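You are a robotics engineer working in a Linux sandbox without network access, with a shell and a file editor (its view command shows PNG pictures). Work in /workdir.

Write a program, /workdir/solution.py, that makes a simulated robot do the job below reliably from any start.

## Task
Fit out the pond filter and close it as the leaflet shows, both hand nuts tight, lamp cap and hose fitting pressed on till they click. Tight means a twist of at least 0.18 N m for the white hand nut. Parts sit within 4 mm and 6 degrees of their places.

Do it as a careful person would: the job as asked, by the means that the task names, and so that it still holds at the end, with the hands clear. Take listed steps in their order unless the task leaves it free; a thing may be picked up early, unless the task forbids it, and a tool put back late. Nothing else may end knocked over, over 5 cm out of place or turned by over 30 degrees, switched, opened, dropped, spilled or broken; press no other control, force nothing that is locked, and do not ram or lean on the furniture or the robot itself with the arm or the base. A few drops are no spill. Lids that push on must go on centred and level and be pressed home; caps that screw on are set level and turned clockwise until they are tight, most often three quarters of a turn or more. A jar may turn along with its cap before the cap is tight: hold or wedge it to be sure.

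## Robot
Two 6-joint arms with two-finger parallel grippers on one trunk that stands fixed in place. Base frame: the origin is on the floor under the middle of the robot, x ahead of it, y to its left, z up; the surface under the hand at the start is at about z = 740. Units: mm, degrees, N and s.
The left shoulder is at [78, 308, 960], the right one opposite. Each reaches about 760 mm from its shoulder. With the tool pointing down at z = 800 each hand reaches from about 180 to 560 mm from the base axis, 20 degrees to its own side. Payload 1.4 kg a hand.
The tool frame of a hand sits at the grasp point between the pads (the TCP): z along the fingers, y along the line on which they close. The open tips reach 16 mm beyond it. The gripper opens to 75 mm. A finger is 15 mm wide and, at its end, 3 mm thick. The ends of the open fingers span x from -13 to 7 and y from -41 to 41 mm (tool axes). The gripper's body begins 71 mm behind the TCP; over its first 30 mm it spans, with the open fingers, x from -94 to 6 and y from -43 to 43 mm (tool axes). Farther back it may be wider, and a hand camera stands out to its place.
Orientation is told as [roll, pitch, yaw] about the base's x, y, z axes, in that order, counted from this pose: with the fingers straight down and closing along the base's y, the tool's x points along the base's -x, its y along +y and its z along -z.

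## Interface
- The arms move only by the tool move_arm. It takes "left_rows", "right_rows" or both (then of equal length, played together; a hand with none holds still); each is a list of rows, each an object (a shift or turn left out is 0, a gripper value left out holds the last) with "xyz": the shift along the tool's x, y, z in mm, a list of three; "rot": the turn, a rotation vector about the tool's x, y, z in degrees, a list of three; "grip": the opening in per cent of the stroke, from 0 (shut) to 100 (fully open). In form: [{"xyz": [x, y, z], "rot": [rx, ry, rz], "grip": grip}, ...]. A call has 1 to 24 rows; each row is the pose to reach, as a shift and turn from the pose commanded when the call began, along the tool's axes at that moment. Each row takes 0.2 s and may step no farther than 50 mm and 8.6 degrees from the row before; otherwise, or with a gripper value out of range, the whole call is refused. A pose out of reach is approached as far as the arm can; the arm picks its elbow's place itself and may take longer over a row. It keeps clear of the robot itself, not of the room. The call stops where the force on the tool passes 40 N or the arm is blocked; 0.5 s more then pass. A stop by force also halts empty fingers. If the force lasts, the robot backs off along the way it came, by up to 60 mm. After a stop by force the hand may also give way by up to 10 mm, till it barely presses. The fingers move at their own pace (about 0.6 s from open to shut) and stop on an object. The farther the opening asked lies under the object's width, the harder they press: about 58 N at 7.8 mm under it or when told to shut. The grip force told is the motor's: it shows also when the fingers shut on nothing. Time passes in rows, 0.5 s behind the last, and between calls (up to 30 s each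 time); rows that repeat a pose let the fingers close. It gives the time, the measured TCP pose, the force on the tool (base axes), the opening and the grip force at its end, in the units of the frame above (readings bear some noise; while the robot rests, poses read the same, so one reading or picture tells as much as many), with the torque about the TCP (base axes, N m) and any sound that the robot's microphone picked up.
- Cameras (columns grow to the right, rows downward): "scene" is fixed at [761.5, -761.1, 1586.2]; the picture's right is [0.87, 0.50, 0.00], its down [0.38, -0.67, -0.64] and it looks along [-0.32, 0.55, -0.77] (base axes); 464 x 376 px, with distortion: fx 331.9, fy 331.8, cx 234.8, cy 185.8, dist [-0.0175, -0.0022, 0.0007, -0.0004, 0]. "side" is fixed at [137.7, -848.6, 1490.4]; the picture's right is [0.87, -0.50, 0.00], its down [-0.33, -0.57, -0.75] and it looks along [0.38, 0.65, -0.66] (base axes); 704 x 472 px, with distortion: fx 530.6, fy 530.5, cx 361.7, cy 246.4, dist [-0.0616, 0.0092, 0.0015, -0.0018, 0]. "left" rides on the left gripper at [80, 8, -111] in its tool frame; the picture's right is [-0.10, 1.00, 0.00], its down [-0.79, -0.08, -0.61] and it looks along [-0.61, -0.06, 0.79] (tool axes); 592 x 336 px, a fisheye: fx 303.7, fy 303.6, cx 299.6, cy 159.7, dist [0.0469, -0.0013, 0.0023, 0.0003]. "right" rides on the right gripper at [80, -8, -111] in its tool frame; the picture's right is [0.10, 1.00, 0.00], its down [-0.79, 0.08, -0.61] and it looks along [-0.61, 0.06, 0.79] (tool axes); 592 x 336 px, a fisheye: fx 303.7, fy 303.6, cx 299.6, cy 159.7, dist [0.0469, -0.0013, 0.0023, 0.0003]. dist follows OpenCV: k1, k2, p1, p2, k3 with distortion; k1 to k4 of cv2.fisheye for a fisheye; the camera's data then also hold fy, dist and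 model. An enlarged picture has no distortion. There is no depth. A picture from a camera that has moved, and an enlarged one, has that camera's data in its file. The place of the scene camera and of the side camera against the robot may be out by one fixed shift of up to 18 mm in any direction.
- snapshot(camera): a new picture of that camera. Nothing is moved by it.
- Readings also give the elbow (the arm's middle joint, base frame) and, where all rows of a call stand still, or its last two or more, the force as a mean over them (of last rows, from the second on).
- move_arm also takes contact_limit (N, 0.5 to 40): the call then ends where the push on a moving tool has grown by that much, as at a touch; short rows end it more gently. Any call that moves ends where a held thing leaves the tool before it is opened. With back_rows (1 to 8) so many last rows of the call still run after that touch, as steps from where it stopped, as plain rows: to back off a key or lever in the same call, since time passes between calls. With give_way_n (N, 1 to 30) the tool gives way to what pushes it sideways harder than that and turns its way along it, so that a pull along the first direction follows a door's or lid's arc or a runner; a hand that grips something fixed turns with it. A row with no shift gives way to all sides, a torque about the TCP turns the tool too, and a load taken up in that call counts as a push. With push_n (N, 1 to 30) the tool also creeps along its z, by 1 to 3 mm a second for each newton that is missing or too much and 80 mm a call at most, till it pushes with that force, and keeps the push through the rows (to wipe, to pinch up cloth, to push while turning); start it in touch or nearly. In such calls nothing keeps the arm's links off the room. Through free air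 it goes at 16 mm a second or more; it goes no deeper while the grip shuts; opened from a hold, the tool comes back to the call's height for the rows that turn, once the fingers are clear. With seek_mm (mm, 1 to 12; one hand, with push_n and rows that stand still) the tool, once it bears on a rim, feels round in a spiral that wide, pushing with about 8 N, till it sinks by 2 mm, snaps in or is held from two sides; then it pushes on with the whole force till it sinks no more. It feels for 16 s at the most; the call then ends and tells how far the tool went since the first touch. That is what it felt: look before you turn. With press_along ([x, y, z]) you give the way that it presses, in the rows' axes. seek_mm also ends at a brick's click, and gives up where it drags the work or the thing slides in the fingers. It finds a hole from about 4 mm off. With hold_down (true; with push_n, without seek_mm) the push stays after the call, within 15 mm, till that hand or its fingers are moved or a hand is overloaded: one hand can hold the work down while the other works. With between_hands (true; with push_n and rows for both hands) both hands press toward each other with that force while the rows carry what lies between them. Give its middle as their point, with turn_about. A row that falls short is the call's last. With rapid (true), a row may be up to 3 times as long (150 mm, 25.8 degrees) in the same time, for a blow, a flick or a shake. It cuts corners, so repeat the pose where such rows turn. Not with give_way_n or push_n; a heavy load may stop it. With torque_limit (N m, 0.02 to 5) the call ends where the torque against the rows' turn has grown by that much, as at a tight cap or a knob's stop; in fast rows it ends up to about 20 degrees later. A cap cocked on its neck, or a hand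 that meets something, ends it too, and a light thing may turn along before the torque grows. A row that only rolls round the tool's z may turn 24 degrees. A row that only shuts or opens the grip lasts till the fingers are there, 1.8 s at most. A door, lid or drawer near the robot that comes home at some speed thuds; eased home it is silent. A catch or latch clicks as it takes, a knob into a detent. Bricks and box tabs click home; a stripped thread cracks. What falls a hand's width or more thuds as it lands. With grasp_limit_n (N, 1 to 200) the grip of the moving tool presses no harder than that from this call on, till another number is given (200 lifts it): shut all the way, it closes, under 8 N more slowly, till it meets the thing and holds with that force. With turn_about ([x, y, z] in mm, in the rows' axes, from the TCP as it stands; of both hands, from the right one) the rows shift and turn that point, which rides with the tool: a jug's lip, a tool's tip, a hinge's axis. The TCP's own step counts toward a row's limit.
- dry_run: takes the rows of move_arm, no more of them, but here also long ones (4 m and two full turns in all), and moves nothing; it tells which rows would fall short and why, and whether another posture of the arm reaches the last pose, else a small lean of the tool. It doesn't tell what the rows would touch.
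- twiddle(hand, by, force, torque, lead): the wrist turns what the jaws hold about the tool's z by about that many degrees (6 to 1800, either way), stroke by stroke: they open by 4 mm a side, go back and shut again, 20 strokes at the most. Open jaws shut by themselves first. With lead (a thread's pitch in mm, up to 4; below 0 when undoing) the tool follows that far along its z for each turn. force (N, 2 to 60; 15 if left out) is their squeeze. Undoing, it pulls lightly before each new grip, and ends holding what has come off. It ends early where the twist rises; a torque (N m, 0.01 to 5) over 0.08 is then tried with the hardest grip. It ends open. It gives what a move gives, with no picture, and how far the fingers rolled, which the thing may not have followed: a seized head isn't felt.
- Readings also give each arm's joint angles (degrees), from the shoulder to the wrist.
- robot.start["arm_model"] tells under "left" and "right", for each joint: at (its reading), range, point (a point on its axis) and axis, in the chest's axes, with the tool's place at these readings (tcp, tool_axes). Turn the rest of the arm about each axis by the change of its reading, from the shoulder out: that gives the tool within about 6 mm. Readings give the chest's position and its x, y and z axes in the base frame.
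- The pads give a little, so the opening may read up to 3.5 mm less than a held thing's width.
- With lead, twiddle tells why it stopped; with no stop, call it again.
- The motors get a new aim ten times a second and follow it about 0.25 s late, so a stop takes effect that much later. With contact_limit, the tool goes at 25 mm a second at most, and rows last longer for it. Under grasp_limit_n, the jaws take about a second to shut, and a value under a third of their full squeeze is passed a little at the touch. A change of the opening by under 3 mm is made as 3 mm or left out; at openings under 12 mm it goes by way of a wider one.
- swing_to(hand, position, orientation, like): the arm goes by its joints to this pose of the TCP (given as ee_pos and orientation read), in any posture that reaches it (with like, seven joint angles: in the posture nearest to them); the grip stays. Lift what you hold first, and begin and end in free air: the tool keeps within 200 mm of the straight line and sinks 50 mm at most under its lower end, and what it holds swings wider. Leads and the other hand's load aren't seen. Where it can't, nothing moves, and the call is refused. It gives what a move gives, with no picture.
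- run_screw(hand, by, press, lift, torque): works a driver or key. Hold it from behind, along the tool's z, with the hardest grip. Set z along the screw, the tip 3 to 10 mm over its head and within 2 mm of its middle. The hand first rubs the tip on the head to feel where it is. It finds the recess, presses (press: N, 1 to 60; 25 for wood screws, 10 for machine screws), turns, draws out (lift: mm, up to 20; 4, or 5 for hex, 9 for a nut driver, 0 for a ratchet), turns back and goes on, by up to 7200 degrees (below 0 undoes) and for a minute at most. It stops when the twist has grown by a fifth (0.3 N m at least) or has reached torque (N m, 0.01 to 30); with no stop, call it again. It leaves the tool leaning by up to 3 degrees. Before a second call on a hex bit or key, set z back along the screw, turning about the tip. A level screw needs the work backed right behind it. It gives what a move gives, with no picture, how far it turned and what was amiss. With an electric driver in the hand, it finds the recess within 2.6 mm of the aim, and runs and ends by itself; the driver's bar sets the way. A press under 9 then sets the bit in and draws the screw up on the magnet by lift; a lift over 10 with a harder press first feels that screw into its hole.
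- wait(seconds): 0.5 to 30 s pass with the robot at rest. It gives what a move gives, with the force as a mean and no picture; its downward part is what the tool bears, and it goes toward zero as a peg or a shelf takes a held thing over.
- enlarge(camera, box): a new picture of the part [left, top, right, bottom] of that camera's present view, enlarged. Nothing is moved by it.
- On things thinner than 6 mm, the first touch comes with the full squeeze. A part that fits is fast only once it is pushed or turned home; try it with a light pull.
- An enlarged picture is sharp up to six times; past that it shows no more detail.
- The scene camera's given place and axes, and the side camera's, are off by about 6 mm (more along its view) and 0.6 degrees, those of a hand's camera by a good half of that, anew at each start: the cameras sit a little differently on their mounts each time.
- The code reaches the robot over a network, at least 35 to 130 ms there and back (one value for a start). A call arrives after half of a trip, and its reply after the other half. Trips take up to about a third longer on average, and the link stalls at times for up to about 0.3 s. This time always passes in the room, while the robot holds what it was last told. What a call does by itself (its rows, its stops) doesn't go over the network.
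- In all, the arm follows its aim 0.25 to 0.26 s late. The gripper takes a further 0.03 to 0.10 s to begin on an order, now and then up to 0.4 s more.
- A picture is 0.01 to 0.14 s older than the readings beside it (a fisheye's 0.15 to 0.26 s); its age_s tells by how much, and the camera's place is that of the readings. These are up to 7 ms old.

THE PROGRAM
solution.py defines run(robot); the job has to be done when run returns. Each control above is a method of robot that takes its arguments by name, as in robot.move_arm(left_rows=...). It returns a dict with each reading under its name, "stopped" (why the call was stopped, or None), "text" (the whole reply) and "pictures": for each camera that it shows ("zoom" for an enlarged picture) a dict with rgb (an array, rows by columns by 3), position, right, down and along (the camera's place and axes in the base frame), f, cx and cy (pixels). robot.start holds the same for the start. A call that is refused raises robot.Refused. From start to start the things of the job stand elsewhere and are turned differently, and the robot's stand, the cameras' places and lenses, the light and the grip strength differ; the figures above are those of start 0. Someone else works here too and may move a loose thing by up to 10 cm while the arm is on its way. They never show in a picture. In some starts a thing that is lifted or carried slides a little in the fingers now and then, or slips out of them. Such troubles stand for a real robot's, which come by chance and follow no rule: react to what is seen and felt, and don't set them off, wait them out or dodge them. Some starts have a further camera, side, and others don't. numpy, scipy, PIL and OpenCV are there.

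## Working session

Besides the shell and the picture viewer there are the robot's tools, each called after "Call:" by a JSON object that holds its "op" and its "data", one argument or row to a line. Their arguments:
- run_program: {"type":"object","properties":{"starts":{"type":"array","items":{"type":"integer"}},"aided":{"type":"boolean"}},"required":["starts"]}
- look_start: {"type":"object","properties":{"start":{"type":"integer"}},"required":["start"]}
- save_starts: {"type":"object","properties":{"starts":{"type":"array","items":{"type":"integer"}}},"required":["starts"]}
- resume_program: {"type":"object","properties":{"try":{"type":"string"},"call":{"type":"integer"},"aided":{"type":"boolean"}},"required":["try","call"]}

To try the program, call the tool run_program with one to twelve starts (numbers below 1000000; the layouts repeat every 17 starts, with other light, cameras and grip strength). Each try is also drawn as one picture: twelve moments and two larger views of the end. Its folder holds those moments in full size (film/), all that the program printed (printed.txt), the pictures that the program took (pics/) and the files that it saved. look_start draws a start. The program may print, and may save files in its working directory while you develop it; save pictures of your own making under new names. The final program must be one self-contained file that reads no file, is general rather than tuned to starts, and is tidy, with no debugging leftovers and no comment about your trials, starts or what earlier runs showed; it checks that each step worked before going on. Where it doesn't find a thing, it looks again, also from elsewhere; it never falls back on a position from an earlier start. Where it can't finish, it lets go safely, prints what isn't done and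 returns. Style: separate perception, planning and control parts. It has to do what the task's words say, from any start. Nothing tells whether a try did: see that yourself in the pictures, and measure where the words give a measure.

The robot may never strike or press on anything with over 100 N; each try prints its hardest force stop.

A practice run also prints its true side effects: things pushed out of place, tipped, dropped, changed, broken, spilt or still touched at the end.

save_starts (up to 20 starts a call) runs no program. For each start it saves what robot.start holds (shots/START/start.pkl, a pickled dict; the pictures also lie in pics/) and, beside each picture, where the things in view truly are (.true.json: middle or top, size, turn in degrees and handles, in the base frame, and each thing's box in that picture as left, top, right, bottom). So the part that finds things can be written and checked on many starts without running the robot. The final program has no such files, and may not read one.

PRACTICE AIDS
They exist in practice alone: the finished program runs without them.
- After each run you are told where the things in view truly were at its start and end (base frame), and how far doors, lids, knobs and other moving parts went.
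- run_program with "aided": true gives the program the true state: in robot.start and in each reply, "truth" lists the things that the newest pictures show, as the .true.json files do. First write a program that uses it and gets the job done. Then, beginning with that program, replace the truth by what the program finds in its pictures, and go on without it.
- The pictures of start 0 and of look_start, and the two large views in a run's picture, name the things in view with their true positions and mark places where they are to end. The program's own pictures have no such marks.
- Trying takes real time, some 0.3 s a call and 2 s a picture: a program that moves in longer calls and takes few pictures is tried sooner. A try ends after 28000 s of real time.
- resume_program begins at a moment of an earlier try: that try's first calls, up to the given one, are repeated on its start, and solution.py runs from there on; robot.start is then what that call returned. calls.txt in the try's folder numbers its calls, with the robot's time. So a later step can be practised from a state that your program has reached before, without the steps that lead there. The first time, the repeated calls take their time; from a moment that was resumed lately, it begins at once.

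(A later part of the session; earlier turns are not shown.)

```bash
cd /workdir; cat src/h_plan.py src/h_tasks.py
```

```text
# ======================================================================================
# Planning: free space and paths
# ======================================================================================

JOINT_ROOM = 3.5 * DEG


class Space:
    """Tells how far an arm, with what it carries, keeps clear of everything else."""

    FAR, ARM_GAP = 40.0, 15.0

    def __init__(self, world, limb, opening=None, without=(), loaded=True, alone=False):
        self.limb, self.chain = limb, limb.chain
        self.balls = hand_balls(round(limb.opening if opening is None else opening))
        self.bodies = [(TRUNK, np.eye(4))]
        for thing in world.things.values():
            if thing.holder is limb and loaded:
                cloud = apply(thing.unknown.value, thing.shape.cloud)
                self.balls = np.vstack([self.balls, np.c_[cloud, np.ones(len(cloud))]])
            elif thing.known and thing.holder is not limb and thing not in without:
                self.bodies.append((thing.shape, thing.frame))
        self.other_arm = [] if alone else world.other(limb).bodies()

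    def clearance(self, postures):
        frames = self.chain.frames(np.reshape(postures, (-1, 6)))
        groups = {6: self.balls, **LINK_BALLS}
        radii = np.tile(np.concatenate([balls[:, 3] for balls in groups.values()]), len(frames))
        centres = np.concatenate([balls[:, :3] @ frames[:, k, :3, :3].swapaxes(1, 2) + frames[:, k, None, :3, 3]
                                  for k, balls in groups.items()], axis=1).reshape(-1, 3)
        gaps = np.full(len(centres), self.FAR)
        reach = (radii + self.FAR + self.ARM_GAP)[:, None]
        lows, highs = (centres - reach).T.copy(), (centres + reach).T.copy()
        for number, (shape, frame) in enumerate(self.other_arm + self.bodies):
            corners = apply(frame, shape.corners)
            near = np.ones(len(centres), bool)
            for axis in range(3):
                near &= (lows[axis] < corners[:, axis].max()) & (highs[axis] > corners[:, axis].min())
            if near.any():
                distances = shape.distance(apply(inverse(frame), centres[near])) - radii[near]
                gaps[near] = np.minimum(gaps[near], distances - self.ARM_GAP * (number < len(self.other_arm)))
        return gaps.reshape(len(frames), -1).min(1).reshape(np.shape(postures)[:-1])

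    def travel(self, starts, ends):
        """About how far the parts of the arm move between postures."""
        return np.linalg.norm((np.asarray(ends) - starts) * (520, 480, 420, 330, 260, 170), axis=-1)

    def path(self, goal, wanted=26.0):
        """Postures that lead from the present one to the goal through free air, or None."""
        ends = np.array([self.limb.true_angles(), goal])
        at_ends = np.minimum(self.clearance(ends) - 1.5, wanted)

        def is_free(start, end):
            postures = np.linspace(start, end, int(self.travel(start, end) / 14) + 2)
            needed = (at_ends + 0.25 * np.maximum(self.travel(ends, postures[:, None]) - 10, 0)).min(1)
            return (self.clearance(postures) > np.minimum(needed, wanted)).all()

        if is_free(*ends):
            return [goal]
        nodes = np.vstack([self.raised(ends[0]), self.raised(ends[1]), roaming_postures(self.limb)[:150]])
        nodes = np.vstack([ends, nodes[self.clearance(nodes) > 0.7 * wanted]])
        lengths = self.travel(nodes[:, None], nodes) + 40
        checked = set()
        for _ in range(250):
            route = cheapest_route(lengths)
            if route is None:
                return None
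            for a, b in zip(route, route[1:]):
                if (a, b) not in checked and not is_free(nodes[a], nodes[b]):
                    lengths[a, b] = lengths[b, a] = np.inf
                    break
                checked.add((a, b))
            else:
                return list(nodes[route[1:]])
        return None

    def raised(self, posture):
        """Postures above the given one and drawn back from it."""
        tool = self.chain.tool(posture)
        inward = unit((self.chain.base - tool[:3, 3]) * (1, 1, 0))
        tools = [shifted(tool, up * Z + back * inward) for up in (25, 60, 110, 170, 230) for back in (0, 40, 110)]
        lifted = [posture - np.array([0, shoulder, 0, wrist, 0, 0]) * DEG for shoulder in (6, 14, 25) for wrist in (0, -12)]
        postures = np.vstack([self.chain.solve(np.array(tools)), lifted])
        return postures[self.limb.room(postures) > JOINT_ROOM]


def cheapest_route(costs):
    """The nodes from node 0 to node 1, or None."""
    totals, before = dijkstra(costs, indices=0, return_predecessors=True)
    route = [1]
    while np.isfinite(totals[1]) and route[0] != 0:
        route.insert(0, before[route[0]])
    return route if route[0] == 0 else None


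@functools.lru_cache(maxsize=2)
def roaming_postures(limb):
    """Postures spread over the air above the table, to pass through or to look from."""
    rng, tools = np.random.default_rng(1), []
    for _ in range(9000):
        place = rng.uniform((190, -560, 880), (680, 560, 1130))
        outward = np.arctan2(*(place - limb.chain.base)[1::-1])
        tools.append(tool_pose(place, outward + rng.uniform(-95, 95) * DEG, rng.uniform(-25, 55) * DEG))
    postures = limb.chain.solve(np.array(tools))
    return postures[(limb.chain.room(postures) > 9 * DEG) & (abs(postures[:, 0]) < 75 * DEG)]


def viewpoint(world, limb, points, hidden=(), keep_off=(), unlike=(), distance=260.0):
    """A posture from which the hand's camera sees the points well, and not along the directions given."""
    postures = np.vstack([limb.true_angles(), roaming_postures(limb)])
    cameras = limb.chain.tool(postures) @ limb.mount.value
    middle = np.mean(points, axis=0)
    rays = middle - cameras[:, :3, 3]
    right, down, along = np.einsum("na,nab->bn", unit(rays), cameras[:, :3, :3])
    space = Space(world, limb)
    space.other_arm += keep_off
    costs = (2 * np.log(np.linalg.norm(rays, axis=1) / distance) ** 2 + space.travel(postures[0], postures) / 2500
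             + 1.5 * right ** 2 + 3 * (down + 0.15) ** 2 + 2 * (unit(rays)[:, 2] + 0.7) ** 2
             + sum(2.5 * np.maximum(unit(rays) @ unit(way), 0.1) ** 2 + (unit(rays) @ unit(way)) ** 2 for way in unlike))
    costs[(along < 0.5) | (abs(right) > 0.65) | (abs(down) > 0.4)] = np.inf
    some = np.argsort(costs)[:400]
    some = some[np.isfinite(costs[some]) & (space.clearance(postures[some]) > 30)][:50]
    bodies = [(thing.shape, thing.frame) for thing in world.things.values() if thing.known and thing not in hidden]
    bodies += world.other(limb).bodies()
    for k in some:
        rays = points - cameras[k, :3, 3]
        own = [(limb.bodies()[0][0], cameras[k] @ inverse(limb.mount.value))]
        depth = cast(own + bodies, cameras[k, :3, 3], unit(rays))[0]
        costs[k] += 5 * np.mean(depth < np.linalg.norm(rays, axis=1) - 4)
    return postures[some[np.argsort(costs[some])[:4]]]


# ======================================================================================
# Planning: grasps and transfers
# ======================================================================================

GAP = 5.0

Grasp = collections.namedtuple("Grasp", "tool width cost")
Leg = collections.namedtuple("Leg", "limb grasp tool destination")


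class Station:
    """Where a thing can be taken or left, in its holder's frame, and how far it goes straight up to be free.

    Gates are the heights over the station at which the thing enters a narrow place, each with the
    play that there is along x and y. Push is the force that seats it. Care weighs against a slanted hand.
    """

    def __init__(self, holder, local, lift=45.0, gates=(), push=0.0, care=1.0):
        self.holder, self.local, self.lift, self.gates, self.push, self.care = holder, local, lift, gates, push, care

    @property
    def frame(self):
        return self.holder.frame @ self.local if self.holder else self.local


@functools.lru_cache(maxsize=None)
def grasps_of(part):
    """The hand's poses, in the part's frame, in which nothing but the pads touches the part."""
    result = []
    for hold in part.holds:
        balls = hand_balls(hold.width + 6)
        for tilt in np.arange(-180, 180, 7.5) * DEG if hold.frame[2, 2] > 0.9 else [0.0]:
            for retreat in (0, 1.5, 3, 5):
                tool = hold.frame @ tool_pose((0, 0, 0), 0, tilt) @ pose(-PAD_MIDDLE - retreat * Z)
                if (part.shape.distance(apply(tool, balls[:, :3])) - balls[:, 3]).min() > 2:
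                    result.append(Grasp(tool, hold.width, hold.cost + retreat / 4))
                    break
    return result


def strain(limb, postures, tools, care, least_room):
    """How awkward postures are for exact work; infinite where the arm can't take them."""
    room = limb.room(postures)
    lean = np.arccos(np.clip(-tools[..., 2, 2], -1, 1))
    costs = care * (lean / (32 * DEG)) ** 2 + (postures[..., 4] / (55 * DEG)) ** 2 + np.maximum(0, 1.5 - room / (10 * DEG))
    return np.where(room > least_room, costs + 0.3 * (postures[..., 5] / (100 * DEG)) ** 2, np.inf)


class Access:
    """What each grasp costs an arm at a station. Until it is checked, only the arm's reach counts."""

    def __init__(self, world, limb, thing, station, grasps, reserve=1.0):
        self.reserve = reserve
        self.world, self.limb, self.thing, self.station, self.grasps = world, limb, thing, station, grasps
        self.tools = station.frame @ thing.part.twins @ np.array([grasp.tool for grasp in grasps])[:, None]
        self.all_costs = self.reach(0) + 0.3 * self.reach(station.lift)
        lowest = (self.tools[..., 2, :] @ np.array([(87, 0, -120, 1), (-94, 42, -80, 1), (-94, -42, -80, 1)]).T).min(-1)
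        self.all_costs[lowest < TABLE_Z + 15] = np.inf
        self.checked = False

    def lifted(self, tools, height):
        return tools + np.multiply.outer(height, pose(Z) - np.eye(4))

    def reach(self, height):
        tools = self.lifted(self.tools, height)
        return strain(self.limb, self.limb.chain.solve(tools), tools, self.station.care, JOINT_ROOM * self.reserve)

    @property
    def costs(self):
        return self.all_costs.min(1)

    def tool(self, number):
        return self.tools[number, self.all_costs[number].argmin()]

    def check(self):
        self.checked = True
        self.all_costs[self.all_costs > self.all_costs.min() + 20] = np.inf
        self.weigh_clearance(GAP, np.zeros(1), 0)
        self.all_costs[self.all_costs.argsort(1).argsort(1) >= 7] = np.inf
        for gap in (GAP, 0):
            self.weigh_clearance(gap, np.linspace(0, self.station.lift, int(self.station.lift / 14) + 2), 1)

    def weigh_clearance(self, gap, heights, weight):
        widths = np.array([grasp.width for grasp in self.grasps])
        needed = self.reserve * (3.5 + 4 * heights / heights.max(initial=1)) - 2
        for width in set(widths):
            chosen = np.isfinite(self.all_costs) & (widths == width)[:, None]
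            if chosen.any():
                space = Space(self.world, self.limb, width + 2 * gap, [self.thing], loaded=False, alone=True)
                gaps = space.clearance(self.limb.chain.solve(self.lifted(self.tools[chosen][:, None], heights)))
                tight = 1.5 * np.maximum(0, 1 - gaps.min(1) / 9) + np.maximum(0, 1 - gaps[:, -1] / 20)
                self.all_costs[chosen] += np.where((gaps > needed).all(1), weight * tight, np.inf)


def free_spots(world, thing, rest_numbers):
    """Stations on the table, away from its edges and from other things."""
    table, shape = world.things["table"], thing.shape
    half = TABLE_SIZE / 2 - 45
    places = apply(table.frame, np.mgrid[-half[0]:half[0]:15, -half[1]:half[1]:15, 0:1].reshape(3, -1).T)
    bodies = [(other.shape, other.frame) for other in world.things.values()
              if other.known and other not in (thing, table)] + [(TRUNK, np.eye(4))]

    def room(points):
        edge = (TABLE_SIZE / 2 - abs(apply(inverse(table.frame), points)[:, :2])).min(1)
        return np.min([edge] + [body.distance(apply(inverse(frame), points)) for body, frame in bodies], axis=0)

    reaches = np.array([np.linalg.norm((places - limb.chain.base)[:, :2], axis=1) for limb in world.limbs.values()])
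    rooms = np.minimum(room(places + 10 * Z), room(places + 100 * Z))
    stations = []
    for reach in (reaches.max(0), *reaches):
        merits = np.minimum(rooms, shape.radius + 35) - abs(reach - 360) / 8
        for _ in range(5):
            place = places[merits.argmax()]
            merits[np.linalg.norm(places - place, axis=1) < 60] = -np.inf
            for rest in (shape.rests[number] for number in rest_numbers):
                centred = shifted(rest, -apply(rest, shape.centre) * (1, 1, 0))
                for yaw in thing.part.distinct_yaws(rest, 30):
                    frame = upright(place, yaw) @ centred
                    if room(apply(frame, shape.cloud)).min() > 18:
                        stations.append(Station(None, frame))
    return stations


def first_leg(world, thing, source, target, extra=(), banned=()):
    """The first move of the cheapest way from source to target, if need be with rests between. Or None."""
    grasps = grasps_of(thing.part)
    limbs = list(world.limbs.values())
    if thing.holder in limbs:
        grasps = [Grasp(inverse(thing.unknown.value), thing.width, 0)] + grasps
    own_costs = np.tile([grasp.cost + 5.0 for grasp in grasps], len(limbs))
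    stations, accesses, best = [source, target], [], (np.inf, None)
    lying = abs(source.frame[2, 2] - 1) > 0.1
    for widen in (list, lambda: [*extra, *free_spots(world, thing, range(min(2, len(thing.shape.rests)) if lying else 1))]):
        stations += widen()
        accesses += [[Access(world, limb, thing, station, grasps) for limb in limbs] for station in stations[len(accesses):]]
        for access in accesses[0] if thing.holder in limbs else ():
            access.checked, access.all_costs[:] = True, np.inf
            access.all_costs[0, 0] = 0 if access.limb is thing.holder else np.inf
        for _ in range(60):
            costs = np.array([np.concatenate([access.costs for access in row]) for row in accesses])
            costs[0, list(banned)] = np.inf
            legs = np.array([(costs + row + own_costs).min(1) for row in costs])
            route = cheapest_route(legs)
            if route is None:
                break
            choices = [(costs[a] + costs[b] + own_costs).argmin() for a, b in zip(route, route[1:])]
            needed = [accesses[k][choice // len(grasps)] for choice, *pair in zip(choices, route, route[1:]) for k in pair]
            if all(access.checked for access in needed):
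                number = choices[0] % len(grasps)
                best = (legs[route[:-1], route[1:]].sum(),
                        Leg(needed[0].limb, grasps[number], needed[0].tool(number), stations[route[1]]))
                thing.route = [(limbs[c // len(grasps)].name, stations[k].frame[:3, 3].round(),
                                round(np.degrees(np.arccos(-accesses[k][c // len(grasps)].tool(c % len(grasps))[2, 2]))))
                               for c, k in zip(choices, route[1:])], round(best[0], 1)
                break
            for access in needed:
                if not access.checked:
                    access.check()
        if best[0] < 11:
            break
    return best[1]


def seats(things):
    """The leaflet's steps in their order: each part with its station."""
    tank, lid = things["tank"], things["lid"]

    def inside(x, y, *gates, push=6.0):
        return Station(tank, pose((x, y, FLOOR)), RIM - FLOOR + 14, gates, push, 2)

    slot, bay = ((100, 2, 0.7), (89, 0.5, 3)), ((100, 2, 1), (89, 0.7, 3))
    pin, socket = ((100, 2.5, 2.5), (28, 0.8, 0.8)), ((100, 3, 2), (12, 0.7, 0.7))
    return {"yellow divider": inside(DIVIDER_XS[0], 0, *slot), "white divider": inside(DIVIDER_XS[1], 0, *slot),
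            **{f"brush {k + 1}": inside(INLET_X, y, *pin, push=10) for k, y in enumerate((ROW_Y, -ROW_Y, 0))},
            **{colour + " pad": inside(x, 0, *bay) for colour, x in zip(("blue", "red", "green"), PAD_XS)},
            "standpipe": inside(OUTLET_X, 0, (100, 3, 3), (13, 0.6, 0.6), push=20),
            "purple cartridge": inside(OUTLET_X, ROW_Y, *socket), "orange cartridge": inside(OUTLET_X, -ROW_Y, *socket),
            "lid": Station(tank, pose(Z * RIM), 34, ((STUD_TOP - RIM, 0.5, 0.5),), 6, 2),
            **{f"nut {k + 1}": Station(tank, pose((x, 0, LID_TOP)), 30, ((STUD_TOP - LID_TOP, 0.5, 0.5),), 3, 10)
               for k, x in enumerate(both(STUD_X))},
            "lamp": Station(lid, pose((OUTLET_X, 0, -76.6)), 105, ((81.6, 0.5, 0.5),), 4, 2),
            "hose fitting": Station(lid, pose((INLET_X, 0, 0.2)), 28, ((12, 0.5, 0.5),), 28, 10),
            "lamp cap": Station(lid, pose((OUTLET_X, 0, 5)), 38, ((23.4, 1.5, 1.5), (11, 0.5, 0.5)), 28, 6)}


def askew_rests(tank):
    """Stations for the lid across the open tank, where the hand can take it anew."""
    return [Station(tank, upright(Z * RIM, yaw), 34) for yaw in np.arange(0, 360, 15) * DEG if abs(np.sin(yaw)) > 0.7]
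```

```bash
cd /workdir; cat src/i_arm.py src/j_rig.py
```

```text
# ======================================================================================
# Control: one arm
# ======================================================================================

HOVER = 6.0
STIFFNESS = np.array([80, 80, 80, 10, 10, 10]) * 1000.0


class Trouble(Exception):
    """A step has not worked."""


class Drag:
    """Learns how far each joint trails its command: backward, forward, with gravity's load, and with a payload."""

    def __init__(self, chain):
        self.chain = chain
        self.values = np.r_[np.r_[-0.5, -0.25, -0.8, -1.15, -1.15, -0.9, 0.5, -0.2, 0.5, 1.1, 1.15, 0.9] * DEG,
                            np.r_[0, 1.2, 0.5, 1.1, 1.1, 0] * DEG, 0]
        self.covariance = np.diag(np.r_[[0.2 * DEG] * 12, [0.15 * DEG] * 3, [0.5 * DEG] * 3, 0] ** 2)

    def terms(self, angles, ways):
        load = abs(self.chain.levers(angles, HAND_WEIGHT_AT)) / 300
        return np.c_[np.diag(1 - ways) / 2, np.diag(1 + ways) / 2, np.diag(ways * load),
                     self.chain.levers(angles, PAD_MIDDLE) / STIFFNESS]

    def lead(self, angles, ways=np.zeros(6)):
        return self.terms(angles, ways) @ self.values

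    def bear(self, weight):
        self.values[-1], self.covariance[-1], self.covariance[:, -1] = weight, 0, 0
        self.covariance[-1, -1] = (0.4 * weight) ** 2

    def learn(self, angles, ways, misses):
        self.covariance[:12, :12] += np.diag(np.r_[ways < 0, ways > 0] * (0.06 * DEG) ** 2)
        terms = self.terms(angles, ways)[ways != 0]
        gain = np.linalg.solve(terms @ self.covariance @ terms.T + np.eye(len(terms)) * (0.2 * DEG) ** 2,
                               terms @ self.covariance).T
        self.values += gain @ np.clip(misses[ways != 0], -0.7 * DEG, 0.7 * DEG)
        self.covariance -= gain @ terms @ self.covariance


class Arm:
    """Drives an arm joint by joint, with commands that lead by as much as friction holds back."""

    DEAD_BAND = 0.035 * DEG
    SCATTER = np.array([1.3, 1.1, 1.9, 0.9, 0.5, 0.2])

    def __init__(self, robot, world, limb):
        self.robot, self.world, self.limb, self.chain, self.name = robot, world, limb, limb.chain, limb.name
        self.drag = Drag(limb.chain)
        self.command, self.command_is_exact = limb.angles, False
        self.reply = None

    def wake(self):
        """Makes the commanded pose a known one. The hand must be in free air."""
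        self.command, self.command_is_exact = self.limb.angles, True
        tool = self.chain.tool(self.command)
        angles = Rotation.from_matrix(tool[:3, :3] @ FINGERS_DOWN).as_euler("xyz", degrees=True)
        self.take(self.robot.swing_to(hand=self.name, position=tool[:3, 3].tolist(), orientation=angles.tolist()))

    def take(self, reply):
        self.reply = reply
        for limb in self.world.limbs.values():
            limb.read(reply)
        if reply["stopped"]:
            self.command, self.command_is_exact = self.limb.angles - self.yielding(self.load()), False
            raise Trouble(reply["stopped"])

    def load(self):
        """Force and torque on the tool, about the TCP and along the base's axes, in N and N mm."""
        force = self.reply.get(self.name + "_mean force", self.reply[self.name + "_wrist_force"])
        return np.r_[force, np.multiply(self.reply[self.name + "_wrist_torque"], 1000)]

    def slopes(self, point=np.zeros(3)):
        """How each joint's turn moves a point of the tool, along the base's axes."""
        turn = np.kron(np.eye(2), self.limb.frame[:3, :3])
        return turn @ adjoint(pose(-point)) @ self.chain.jacobian(self.limb.true_angles())

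    def yielding(self, load, point=np.zeros(3)):
        """How far the joints give way to a load on a point of the tool."""
        return self.slopes(point).T @ load / STIFFNESS

    def row_count(self, start, end, length, angle):
        step = step_between(self.chain.tool(start), self.chain.tool(end))
        return max(np.linalg.norm(step[:3]) / length, np.linalg.norm(step[3:]) / angle, abs(end - start).max() / angle)

    def send(self, commands, grip=None, **options):
        """Plays the postures as rows."""
        postures = []
        for start, end in zip([self.command] + commands, commands):
            postures += list(np.linspace(start, end, int(self.row_count(start, end, 45, 8 * DEG)) + 2)[1:])
        for first in range(0, len(postures), 24):
            origin, rows = self.chain.tool(self.command), []
            for self.command in postures[first:first + 24]:
                step = step_between(origin, self.chain.tool(self.command))
                rows.append({"xyz": step[:3].tolist(), "rot": (step[3:] / DEG).tolist()})
                if grip is not None:
                    rows[-1]["grip"] = float(np.clip(grip / STROKE * 100, 0, 100))
            self.take(self.robot.move_arm(**{self.name + "_rows": rows}, **options))

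    def follow(self, path, speed=1.0, grip=None, free=True):
        """Moves through true postures and comes to rest. Free moves teach it the joints' friction."""
        offset = self.limb.angles - self.limb.readings_for(self.limb.true_angles())
        points = np.array([self.limb.angles] + [self.limb.readings_for(angles) + offset for angles in path])
        marks = np.cumsum([0] + [self.row_count(a, b, 36 * speed, 6.5 * DEG * speed) + 1e-6
                                 for a, b in zip(points, points[1:])])
        shares = np.linspace(0, 1, int(1.25 * marks[-1]) + 2)[1:]
        shares = shares - 0.25 * np.sin(2 * np.pi * shares) / (2 * np.pi) + 0.3 * shares ** 3 * (1 - shares)
        rows = np.column_stack([np.interp(shares * marks[-1], marks, column) for column in points.T])
        ways, turned_at, commands = np.zeros(6), points[0].copy(), []
        for row in rows:
            moving = abs(row - turned_at) > self.DEAD_BAND
            ways[moving], turned_at[moving] = np.sign(row - turned_at)[moving], row[moving]
            commands.append(row + self.drag.lead(row, ways))
        if len(rows) > 3:
            self.limb.move_to(rows[-4])
        self.send(commands + [commands[-1]] * 3 + [rows[-1] + self.drag.lead(rows[-1])], grip)
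        if free:
            self.drag.learn(rows[-1], ways, rows[-1] - self.limb.angles)

    def slide(self, tool, speed=0.5, free=True, slack=4.0):
        """Moves straight to a true tool pose, or to within the slack of it."""
        start = self.limb.frame
        step = step_between(start, tool)
        count = int(max(np.linalg.norm(step[:3]) / 12, np.linalg.norm(step[3:]) / (4 * DEG))) + 1
        path = self.chain.solve(np.array([blend(start, tool, (k + 1) / count) for k in range(count)]))
        path = self.limb.within_limits(path)
        if np.linalg.norm((self.chain.tool(path[-1]) - tool)[:3, 3]) > slack:
            raise Trouble("the arm does not reach that far")
        self.follow(path, speed, free=free)

    def rise(self, height):
        self.slide(shifted(self.limb.frame, height * Z), 0.45, free=False, slack=height)

    def settle(self, goal, point, tolerances, axes=np.eye(3), hover=0.0, tries=8):
        """Turns the fewest and steadiest joints until a point of the tool is near enough to where the goal has it.

        With hover, it aims at that height on the arc along which the shoulder alone brings the point to the goal.
        """
        subsets = sorted(map(np.array, itertools.product((False, True), repeat=6)), key=self.SCATTER.__matmul__)[1:]
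        for _ in range(tries):
            slopes, here = self.slopes(point), self.limb.frame @ pose(point)
            miss = np.kron(np.eye(2), here[:3, :3]) @ step_between(here, goal @ pose(point))
            shear = np.eye(6)
            if hover:
                arc = slopes[:, 1] / slopes[2, 1]
                shear[:2, 2], miss = -arc[:2], miss + hover * arc
            weights = np.kron(np.eye(2), axes.T) @ shear / np.asarray(tolerances)[:, None]
            note("settle", (weights @ miss).round(1))
            if abs(weights @ miss).max() < 1:
                return True
            for joints in subsets:
                rows = weights @ slopes * joints
                change = np.linalg.solve(rows.T @ rows + np.eye(6) * 40, rows.T @ weights @ miss)
                if abs(weights @ (miss - slopes @ change)).max() < 0.75:
                    break
            self.follow([self.limb.within_limits(self.limb.true_angles() + change)], 0.4)
        return False

    def drop(self, depth, point):
        """Lowers a point of the tool by the shoulder alone, which leaves the other joints where friction holds them."""
        self.follow([self.limb.true_angles() - np.eye(6)[1] * depth / self.slopes(point)[2, 1]], 0.15, free=False)

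    def press(self, force, point):
        """Presses straight down with a point of the tool, and eases off again."""
        for share in np.linspace(0, 1, int(force / 9) + 2)[1:]:
            give = self.yielding(np.r_[-Z * force * share, 0, 0, 0], point)
            command = self.limb.angles + give + self.drag.lead(self.limb.angles, np.clip(give / DEG, -1, 1))
            self.send(list(np.linspace(self.command, command, 4)[1:]) + [command] * 2)
            note("press", force * share, self.load().round(1), self.limb.frame[:3, 3])
        self.relax()
        self.limb.shake()

    def relax(self):
        self.send(list(np.linspace(self.command, self.limb.angles + self.drag.lead(self.limb.angles), 3)[1:]))

    def open(self, opening):
        self.drag.bear(0)
        self.send([self.limb.angles + self.drag.lead(self.limb.angles)], opening)

    def shut(self, squeeze):
        self.send([self.command], 0, grasp_limit_n=squeeze)


# ======================================================================================
# Control: both arms and their cameras
# ======================================================================================

# Place, heading and tilt of the left hand; the right hand takes their mirror images.
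PARK = (270, 380, 1050, -10, 15)
SURVEY = (PARK, (300, 150, 1030, -70, 5), (430, 80, 1030, -45, 20), (420, 210, 1050, -15, 20), (490, 340, 1040, 0, 28))
WIDE_BOX = [80, 0, 520, 190]


class Rig:
    """Moves the arms through free air and takes the pictures."""

    def __init__(self, robot, world):
        self.robot, self.world = robot, world
        self.arms = {limb: Arm(robot, world, limb) for limb in world.limbs.values()}
        self.lenses = {limb: robot.start["pictures"][name] for name, limb in world.limbs.items()}

    @staticmethod
    def posture(limb, x, y, z, yaw, tilt):
        side = np.sign(limb.chain.base[1])
        return limb.chain.solve(tool_pose((x, side * y, z), side * yaw * DEG, tilt * DEG))

    def shoot(self, limb, points=None):
        box = WIDE_BOX if points is None else fisheye_box(self.lenses[limb], limb.frame @ limb.mount.value, points)
        return self.world.picture(limb, self.robot.enlarge(camera=limb.name, box=box)["pictures"]["zoom"])

    def move(self, limb, posture, opening=None):
        """Takes an arm to a posture. False if there is no free way."""
        path = Space(self.world, limb, opening).path(posture)
        if path is None:
            return False
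        arm = self.arms[limb]
        if not arm.command_is_exact:
            arm.wake()
        arm.follow(path, grip=opening)
        return True

    def park(self, limb):
        posture = self.posture(limb, *PARK)
        return abs(limb.true_angles() - posture).max() < 5 * DEG or self.move(limb, posture)

    def go(self, limb, postures, opening=None):
        """Takes an arm to the first of the postures. The other arm makes way for all of them."""
        space = Space(self.world, limb, opening)
        space.bodies = []
        if space.clearance(np.array(postures)).min() < 28 or not self.move(limb, postures[0], opening):
            if not (self.park(self.world.other(limb)) and self.move(limb, postures[0], opening)):
                raise Trouble("there is no free way")

    def view(self, limb, points, **wishes):
        """Brings a hand's camera to where it sees the points."""
        postures = viewpoint(self.world, limb, points, **wishes)
        return any(abs(posture - limb.true_angles()).max() < 1e-6 or self.move(limb, posture) for posture in postures)

    def look_round(self, middle, count):
        """Pictures of the surroundings of a place, from several sides."""
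        points = middle + np.array([(x, y, z) for x in both(110) for y in both(110) for z in (0, 70)])
        pictures, sights = [], []
        limbs = sorted(self.arms, key=lambda limb: np.linalg.norm(limb.chain.base - middle))
        for limb in (limbs[0], limbs[0], limbs[1], limbs[0], limbs[1])[:count]:
            if self.view(limb, points, unlike=sights, distance=320):
                pictures.append(self.shoot(limb, points))
                sights.append(middle - pictures[-1].frame[:3, 3])
        return pictures

    def survey(self):
        pictures = []
        for limb in self.arms:
            for station in SURVEY:
                if self.move(limb, self.posture(limb, *station)):
                    pictures.append(self.shoot(limb))
                    self.world.observe_fingers(pictures[-1])
            self.park(limb)
        return pictures
```

```bash
cd /workdir; cat src/k_handling.py src/l_job.py; cat tools/hooks.py
```

```text
# ======================================================================================
# Control: taking and placing
# ======================================================================================


class Transfer:
    """One hand takes one thing and leaves it at a station."""

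    def __init__(self, rig, thing, leg):
        self.rig, self.world, self.thing, self.limb = rig, rig.world, thing, leg.limb
        self.arm, self.width, self.station = rig.arms[leg.limb], leg.grasp.width, leg.destination
        self.grip = inverse(thing.frame) @ leg.tool
        self.opening = self.width + 2 * GAP + 1
        self.twin, self.watcher = None, None

    def posture(self, tool):
        return self.limb.chain.solve(tool)

    def take(self, lift):
        thing, limb, arm = self.thing, self.limb, self.arm

        def tool(height):
            return shifted(thing.frame @ self.grip, height * Z)

        self.rig.go(limb, [self.posture(tool(lift)), self.posture(tool(0))], self.opening)
        self.find_again(wide=True)
        top = apply(thing.frame, thing.shape.corners)[:, 2].max() - apply(tool(0), (0, 0, 16))[2]
        arm.slide(tool(min(lift, top + 9)))
        self.find_again()
        arm.settle(tool(min(lift, top + 9)), PAD_MIDDLE, np.r_[2, 2, 4, [2 * DEG] * 3])
        arm.slide(tool(1), 0.3)
        self.find_again()
        arm.settle(tool(0), PAD_MIDDLE, np.r_[1.3, 1.3, 1.5, [2 * DEG] * 3])
        arm.shut(thing.part.squeeze)
        note("shut", limb.opening, self.width, arm.reply[limb.name + "_grasp_force"])
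        if not self.feels_thing():
            raise Trouble(f"the fingers missed the {thing.name}")
        self.world.clamp(thing, limb, self.grip)
        thing.width = self.width
        arm.drag.bear(thing.part.weight)
        arm.rise(lift)

    def feels_thing(self):
        return -min(5.5, self.width / 2) < self.limb.opening - self.width < 3

    def back_out(self, source):
        """Takes the hand up into free air after a setback, with the thing if it still has it."""
        thing, limb = self.thing, self.limb
        if thing.holder is limb:
            self.arm.shut(thing.part.squeeze)
            if not self.feels_thing():
                nearest = min((source, self.station), key=lambda s: np.linalg.norm((s.frame - thing.frame)[:2, 3]))
                frame = pose(np.r_[thing.frame[:2, 3], nearest.frame[2, 3]], thing.frame[:3, :3])
                self.world.put(thing, frame, spread(10, 10))
        if thing.holder is not limb and limb.opening < self.opening - 3:
            self.arm.open(self.opening)
        heights = np.arange(0, 131, 10.0)
        postures = self.posture(np.array([shifted(limb.frame, height * Z) for height in heights]))
        gaps = Space(self.world, limb, alone=True).clearance(limb.within_limits(postures))
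        if gaps[0] < 12:
            self.arm.rise(heights[np.minimum(gaps, 16).argmax()])

    def find_again(self, wide=False):
        thing = self.thing
        if wide:
            picture = self.rig.shoot(self.limb)
            self.world.observe_fingers(picture)
            self.world.observe(picture, self.world.things["tank"])
        heading = thing.part.has_heading(thing.frame)
        picture = self.rig.shoot(self.limb, around(thing, 8))
        if not self.world.track(picture, thing, resting(thing.frame, 0.5, 0.3 * heading), resting(thing.frame, 6, 6 * heading)):
            raise Trouble(f"the {thing.name} is not where it was")

    def goal(self, height):
        """The tool's pose that has the thing so high over the station."""
        return shifted(self.station.frame @ self.twin, height * Z) @ inverse(self.thing.unknown.value)

    @property
    def height(self):
        return self.thing.frame[2, 3] - self.station.frame[2, 3]

    @property
    def foot(self):
        return self.thing.unknown.value[:3, 3]

    def bring(self):
        thing, limb, station = self.thing, self.limb, self.station
        access = Access(self.world, limb, thing, station, [Grasp(inverse(thing.unknown.value), self.width, 0)], 0.2)
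        access.check()
        if np.isinf(access.costs[0]):
            raise Trouble(f"the {thing.name} can't be put down as it is held")
        self.twin = thing.part.twins[access.all_costs[0].argmin()]
        postures = [self.posture(self.goal(height)) for height in (station.lift, station.lift / 2, 0)]
        self.rig.go(limb, postures)
        if station.holder:
            other = self.world.other(limb)
            points = np.vstack([apply(thing.frame, thing.shape.corners[::7]), self.rim_points()])
            keep_off = [body for posture in postures for body in limb.bodies(posture)]
            sight = thing.frame[:3, 3] - (limb.frame @ limb.mount.value)[:3, 3]
            if self.rig.view(other, points, hidden=[thing, station.holder], keep_off=keep_off, unlike=[sight]):
                self.watcher = other

    def rim_points(self):
        tank = self.world.things["tank"].frame
        middle = np.clip(apply(inverse(tank), self.station.frame[:3, 3])[0], -85, 85)
        return apply(tank, [(middle + x, y, LID_TOP) for x in both(75) for y in both(75)])

    def shoot(self, limb):
        points = around(self.thing, 8)
        return self.rig.shoot(limb, np.vstack([points, self.rim_points()]) if self.station.holder else points)

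    def measure_holder(self, picture, stirred):
        tank, lid = self.world.things["tank"], self.world.things["lid"]
        for thing in (tank, lid) if lid.holder is tank else (tank,):
            self.world.track(picture, thing, resting(thing.frame, 0.25, 0.08, 0) * stirred, resting(thing.frame, 5, 3), 0.55)

    def inspect(self, free=False):
        """Measures the held thing against what it goes into, with both cameras."""
        thing, seen = self.thing, []
        for limb in filter(None, (self.limb, self.watcher)):
            picture = self.shoot(limb)
            if self.station.holder:
                self.measure_holder(picture, not seen)
            seen.append(self.world.track(picture, thing, in_fingers(thing, (0.3, 0.1, 0.3), (0.1, 0.4, 0.1)) * (not seen),
                                         in_fingers(thing, (4, 0.3, 4), (1, 7, 1)) if free else None))
        if free and not any(seen):
            raise Trouble(f"the {thing.name} can't be seen in the hand")
        note("inspect", self)

    def lower_to(self, height):
        """Goes straight up or down, in steps so short that what blocks the thing is not pressed hard."""
        for level in np.linspace(self.height, height, int(abs(height - self.height) / 26) + 2)[1:]:
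            self.arm.slide(self.goal(level), 0.35, free=False)
            if self.height > level + 9:
                return False
        return True

    def enter(self, height, *play):
        """Gets the thing through a gate, and tries anew if it lands on the edge."""
        turn = min(play) / self.thing.shape.high[:2].max() if self.thing.part.symmetry else 1.0
        tolerances = np.r_[play, 3, 1.5 * DEG, 1.5 * DEG, turn]
        for attempt in range(8):
            if self.height < height - 3.5:
                return
            if abs(self.height - height - HOVER) > 4:
                if not self.lower_to(height + HOVER + 1):
                    raise Trouble(f"the {self.thing.name} is caught on the way down")
            if min(play) < 1.4 or attempt:
                self.aim(height, tolerances * (3, 3, 1, 1, 1, 3))
                self.inspect()
            self.aim(height, tolerances, 0.5 * max(0, attempt - 1) * rotation(Z * 2.4 * attempt)[0])
            self.arm.drop(self.height - height + 7, self.foot)
            note("dropped", height, self.height)
            if self.height > height - 3.5 and height < 30 and self.station.push > 8:
                self.arm.press(0.6 * self.station.push, self.foot)
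                note("pushed", height, self.height)
            if self.height > height - 3.5:
                self.arm.drop(self.height - height - HOVER, self.foot)
        raise Trouble(f"the {self.thing.name} does not go in")

    def aim(self, height, tolerances, aside=0.0):
        self.arm.settle(shifted(self.goal(height), aside), self.foot, tolerances, self.station.frame[:3, :3], HOVER)

    def put_down(self):
        self.inspect(free=True)
        for gate in self.station.gates:
            self.enter(*gate)
        if not self.station.gates:
            self.lower_to(HOVER + 1)
            self.aim(0, np.r_[3, 3, 3, [1.5 * DEG] * 2, 4 * DEG])
        self.lower_to(-2)
        self.arm.press(max(self.station.push, 2), self.foot)
        note("seated", self.height)
        self.inspect()
        if self.height > 3.5:
            raise Trouble(f"the {self.thing.name} does not go home")

    def let_go(self):
        thing, limb, world = self.thing, self.limb, self.world
        self.arm.relax()
        world.hand_over(thing, self.station.holder, spread(0.5, 0.5))
        self.arm.open(self.opening)
        self.arm.rise(self.station.lift)
        for viewer in filter(None, (limb, self.watcher)):
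            picture = self.shoot(viewer)
            if self.station.holder:
                self.measure_holder(picture, viewer is limb)
            world.track(picture, thing, spread(0.7, 0.7), None)
        note("left", self)


def around(thing, margin):
    """The corners of a box round a thing."""
    low, high = thing.shape.low - margin, thing.shape.high + margin
    return apply(thing.frame, list(itertools.product(*zip(low, high))))


# ======================================================================================
# Control: the job
# ======================================================================================


class Job:
    def __init__(self, robot):
        self.world = Map(robot.start, job_parts())
        self.rig = Rig(robot, self.world)
        self.things = self.world.things
        self.seats = seats(self.things)
        self.done = []

    def get_bearings(self):
        for name, place in IN_RACK.items():
            thing = self.things[name]
            leeway = spread(0.7, (0.3, 1.5, 0.3)) if thing.part.symmetry else spread((0.7, 0.7, 0.3), (0.7, 0.7, 0))
            self.world.put(thing, pose(place), leeway, self.things["rack"])
        chart(self.world, self.rig.survey())

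    def where(self, thing):
        """The station at which a thing is now."""
        seat = self.seats[thing.name]
        if thing.holder in self.rig.arms:
            return Station(None, thing.frame)
        return Station(thing.holder, thing.unknown.value, seat.lift if thing.holder is seat.holder else 45.0)

    def find_again(self, thing, stations):
        middle = np.r_[thing.frame[:2, 3], TABLE_Z]
        for look in (lambda: self.rig.look_round(middle, 2), lambda: self.rig.look_round(middle, 5), self.rig.survey):
            thing.placed = True
            if review(self.world, look(), thing, middle, stations):
                return
        raise Trouble(f"the {thing.name} can't be found")

    def fit(self, name):
        thing, seat = self.things[name], self.seats[name]
        source = self.where(thing)
        for _ in range(9):
            in_hand = thing.holder in self.rig.arms
            source = source if in_hand else self.where(thing)
            leg = first_leg(self.world, thing, self.where(thing), seat, askew_rests(self.things["tank"]) if name == "lid" else ())
            if leg is None:
                raise Trouble(f"the {name} is out of reach")
            note("leg", thing.route)
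            transfer = Transfer(self.rig, thing, leg)
            try:
                if not in_hand:
                    transfer.take(source.lift)
                transfer.bring()
                transfer.put_down()
                transfer.let_go()
                if leg.destination is seat:
                    return
            except Trouble as trouble:
                note("trouble", trouble)
                transfer.back_out(source)
                if thing.holder is not leg.limb:
                    self.find_again(thing, [station for station in (source, leg.destination) if station.holder])
        raise Trouble(f"the {name} could not be fitted")

    def run(self):
        if not self.things["tank"].known:
            self.get_bearings()
        for name in self.seats:
            if name not in self.done:
                note("begin", self, name)
                self.fit(name)
                self.done.append(name)


def run(robot):
    Job(robot).run()


# ---- development only
import pickle, time, sys, os, json, traceback
np.set_printoptions(precision=1, suppress=True, linewidth=200)
DEV = dict(calls=0, time=0.0, out=None, job=None, pic=0)
class Recorder:
    def __init__(self, robot):
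        self._robot = robot; self.start = robot.start; self.Refused = robot.Refused
        self.file = open('replies.pkl', 'wb'); pickle.dump(('start', {}, robot.start), self.file)
    def __getattr__(self, name):
        def call(**k):
            r = getattr(self._robot, name)(**k); DEV['calls'] += 1; DEV['time'] = r.get('time_s', DEV['time'])
            slim = dict(r); slim['pictures'] = {n: {a: b for a, b in p.items() if a != 'rgb'} for n, p in r['pictures'].items() if n == 'zoom'}
            pickle.dump((name, k, slim), self.file); self.file.flush()
            extra = [l for l in r['text'].split('\n') if name != 'enlarge' and not l.startswith(('left', 'right', 'time_s', 'chest'))]
            if r['stopped'] or extra: say('  reply', r['stopped'], extra)
            return r
        return call
def say(*a):
    if DEV['out'] is None: DEV['out'] = open('log.txt', 'w')
    print('%4d %5.0f' % (DEV['calls'], DEV['time']), *[round(float(x), 2) if isinstance(x, (float, np.floating)) else x for x in a], file=DEV['out'], flush=True)
def dump(job):
    W = job.world; nm = lambda h: None if h is None else h.name
    return dict(cov=W.filter.covariance.copy(), values=[u.value.copy() for u in W.filter.unknowns], done=list(job.done), calls=DEV['calls'],
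        things={n: (nm(t.holder), t.placed) for n, t in W.things.items()}, start=DEV['start'],
        limbs={n: (l.angles, l.play, l.opening) for n, l in W.limbs.items()},
        arms={l.name: ((a.drag.values.copy(), a.drag.covariance.copy()), a.command, a.command_is_exact) for l, a in job.rig.arms.items()})
def restore(job, s):
    W = job.world; W.filter.covariance = s['cov']; job.done = s['done']
    for u, v in zip(W.filter.unknowns, s['values']): u.value = v
    for n, (h, p) in s['things'].items(): W.things[n].holder = W.limbs.get(h) or W.things.get(h); W.things[n].placed = p
    for n, l in W.limbs.items():
        l.angles, l.play, l.opening = s['limbs'][n]; a = job.rig.arms[l]; (a.drag.values, a.drag.covariance), a.command, a.command_is_exact = s['arms'][n]
def encode(x):
    if isinstance(x, Limb): return ('@limb', x.name)
    if isinstance(x, Thing): return ('@thing', x.name)
    if isinstance(x, Map): return ('@map',)
    if isinstance(x, Picture): return ('@picture', x.number)
    if isinstance(x, dict): return {k: encode(v) for k, v in x.items() if k not in ('rgb', 'pictures', 'text')}
    if isinstance(x, (tuple, list)): return type(x)(encode(v) for v in x)
    return x
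def recorded(cls, method):
    original = getattr(cls, method)
    def wrapper(*a, **k):
        if DEV.get('events') and not DEV.get('depth'):
            pickle.dump((DEV['calls'], method, encode(a), encode(k)), DEV['events']); DEV['events'].flush()
        DEV['depth'] = DEV.get('depth', 0) + 1
        try: result = original(*a, **k)
        finally: DEV['depth'] -= 1
        if method == 'picture': result.number = DEV['calls']
        return result
    setattr(cls, method, wrapper)
for _m in ('picture', 'track', 'observe', 'observe_fingers', 'clamp', 'hand_over', 'put'): recorded(Map, _m)
for _m in ('read', 'move_to', 'shake'): recorded(Limb, _m)
def note(kind, *a):
    if kind == 'track':
        p, thing, f, f.merit, which = a
        if not hasattr(p, 'drawn'): p.drawn = np.clip(p.rgb[:, :, ::-1], 0, 255).astype(np.uint8).copy()
        if hasattr(f, 'outline'):
            for u, t in zip(f.outline.pixels(inverse(p.frame) @ f.frame), f.trust):
                cv2.circle(p.drawn, tuple(np.round(u * 8).astype(int)), 8, (0, 255, 0) if t > .5 else (0, 0, 255), -1, cv2.LINE_AA, 3)
        os.makedirs('ov', exist_ok=True); cv2.imwrite('ov/%04d.jpg' % p.number, p.drawn[::-1, ::-1], [cv2.IMWRITE_JPEG_QUALITY, 90])
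        s = step_between(thing.frame, f.frame)
        say('   track', p.limb.name[0], thing.name, 'sup %.2f mer %.2f n %d' % (f.support, f.merit, f.count), 'WIDE' * which, s[:3], s[3:] / DEG)
    elif kind in ('inspect', 'left'):
        t = a[0]; e = t.thing.estimate()
        if t.station.holder: e = t.station.holder.estimate().inverse() @ e
        fr = inverse(t.station.local) @ e.frame @ inverse(t.twin); s = step_between(np.eye(4), fr); sd = np.sqrt(np.diag(t.world.filter.doubt(e)))
        say('  ' + kind, t.thing.name, s[:3], s[3:] / DEG, 'sd', sd[:3], sd[3:] / DEG, 'grip', step_between(inverse(t.thing.unknown.value), t.grip) / np.r_[1, 1, 1, DEG, DEG, DEG] if kind == 'inspect' else '')
    elif kind == 'begin':
        job, name = a; say('== BEGIN', name, 'cpu %.0f' % time.process_time())
        pickle.dump(dump(job), open('state_%d.pkl' % DEV['calls'], 'wb'))
        if not DEV.get('events'): DEV['events'] = open('events.pkl', 'wb'); pickle.dump(dump(job), DEV['events'])
        if name == DEV.get('until'): raise SystemExit
    else: say(' ', kind, *a)
def run(robot):
    config = json.load(open('/workdir/dev.json')); DEV['until'] = config.get('until')
    state = pickle.load(open(config['state'], 'rb')) if 'arm_model' not in robot.start or robot.start['time_s'] > 0 else None
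    robot = Recorder(robot)
    if state: robot.start = state['start']; DEV['calls'] = state['calls']
    DEV['start'] = robot.start
    job = DEV['job'] = Job(robot)
    if state: restore(job, state)
    try:
        if 'script' in config: exec(open(config['script']).read(), globals(), dict(job=job, robot=robot))
        else: job.run()
    except SystemExit: pass
    except Exception: say(traceback.format_exc()); print(traceback.format_exc()[-300:])
    pickle.dump(dump(job), open('state_%d.pkl' % DEV['calls'], 'wb'))
    print('done', len(job.done), 'calls', DEV['calls'], 'cpu %.0f' % time.process_time())
```

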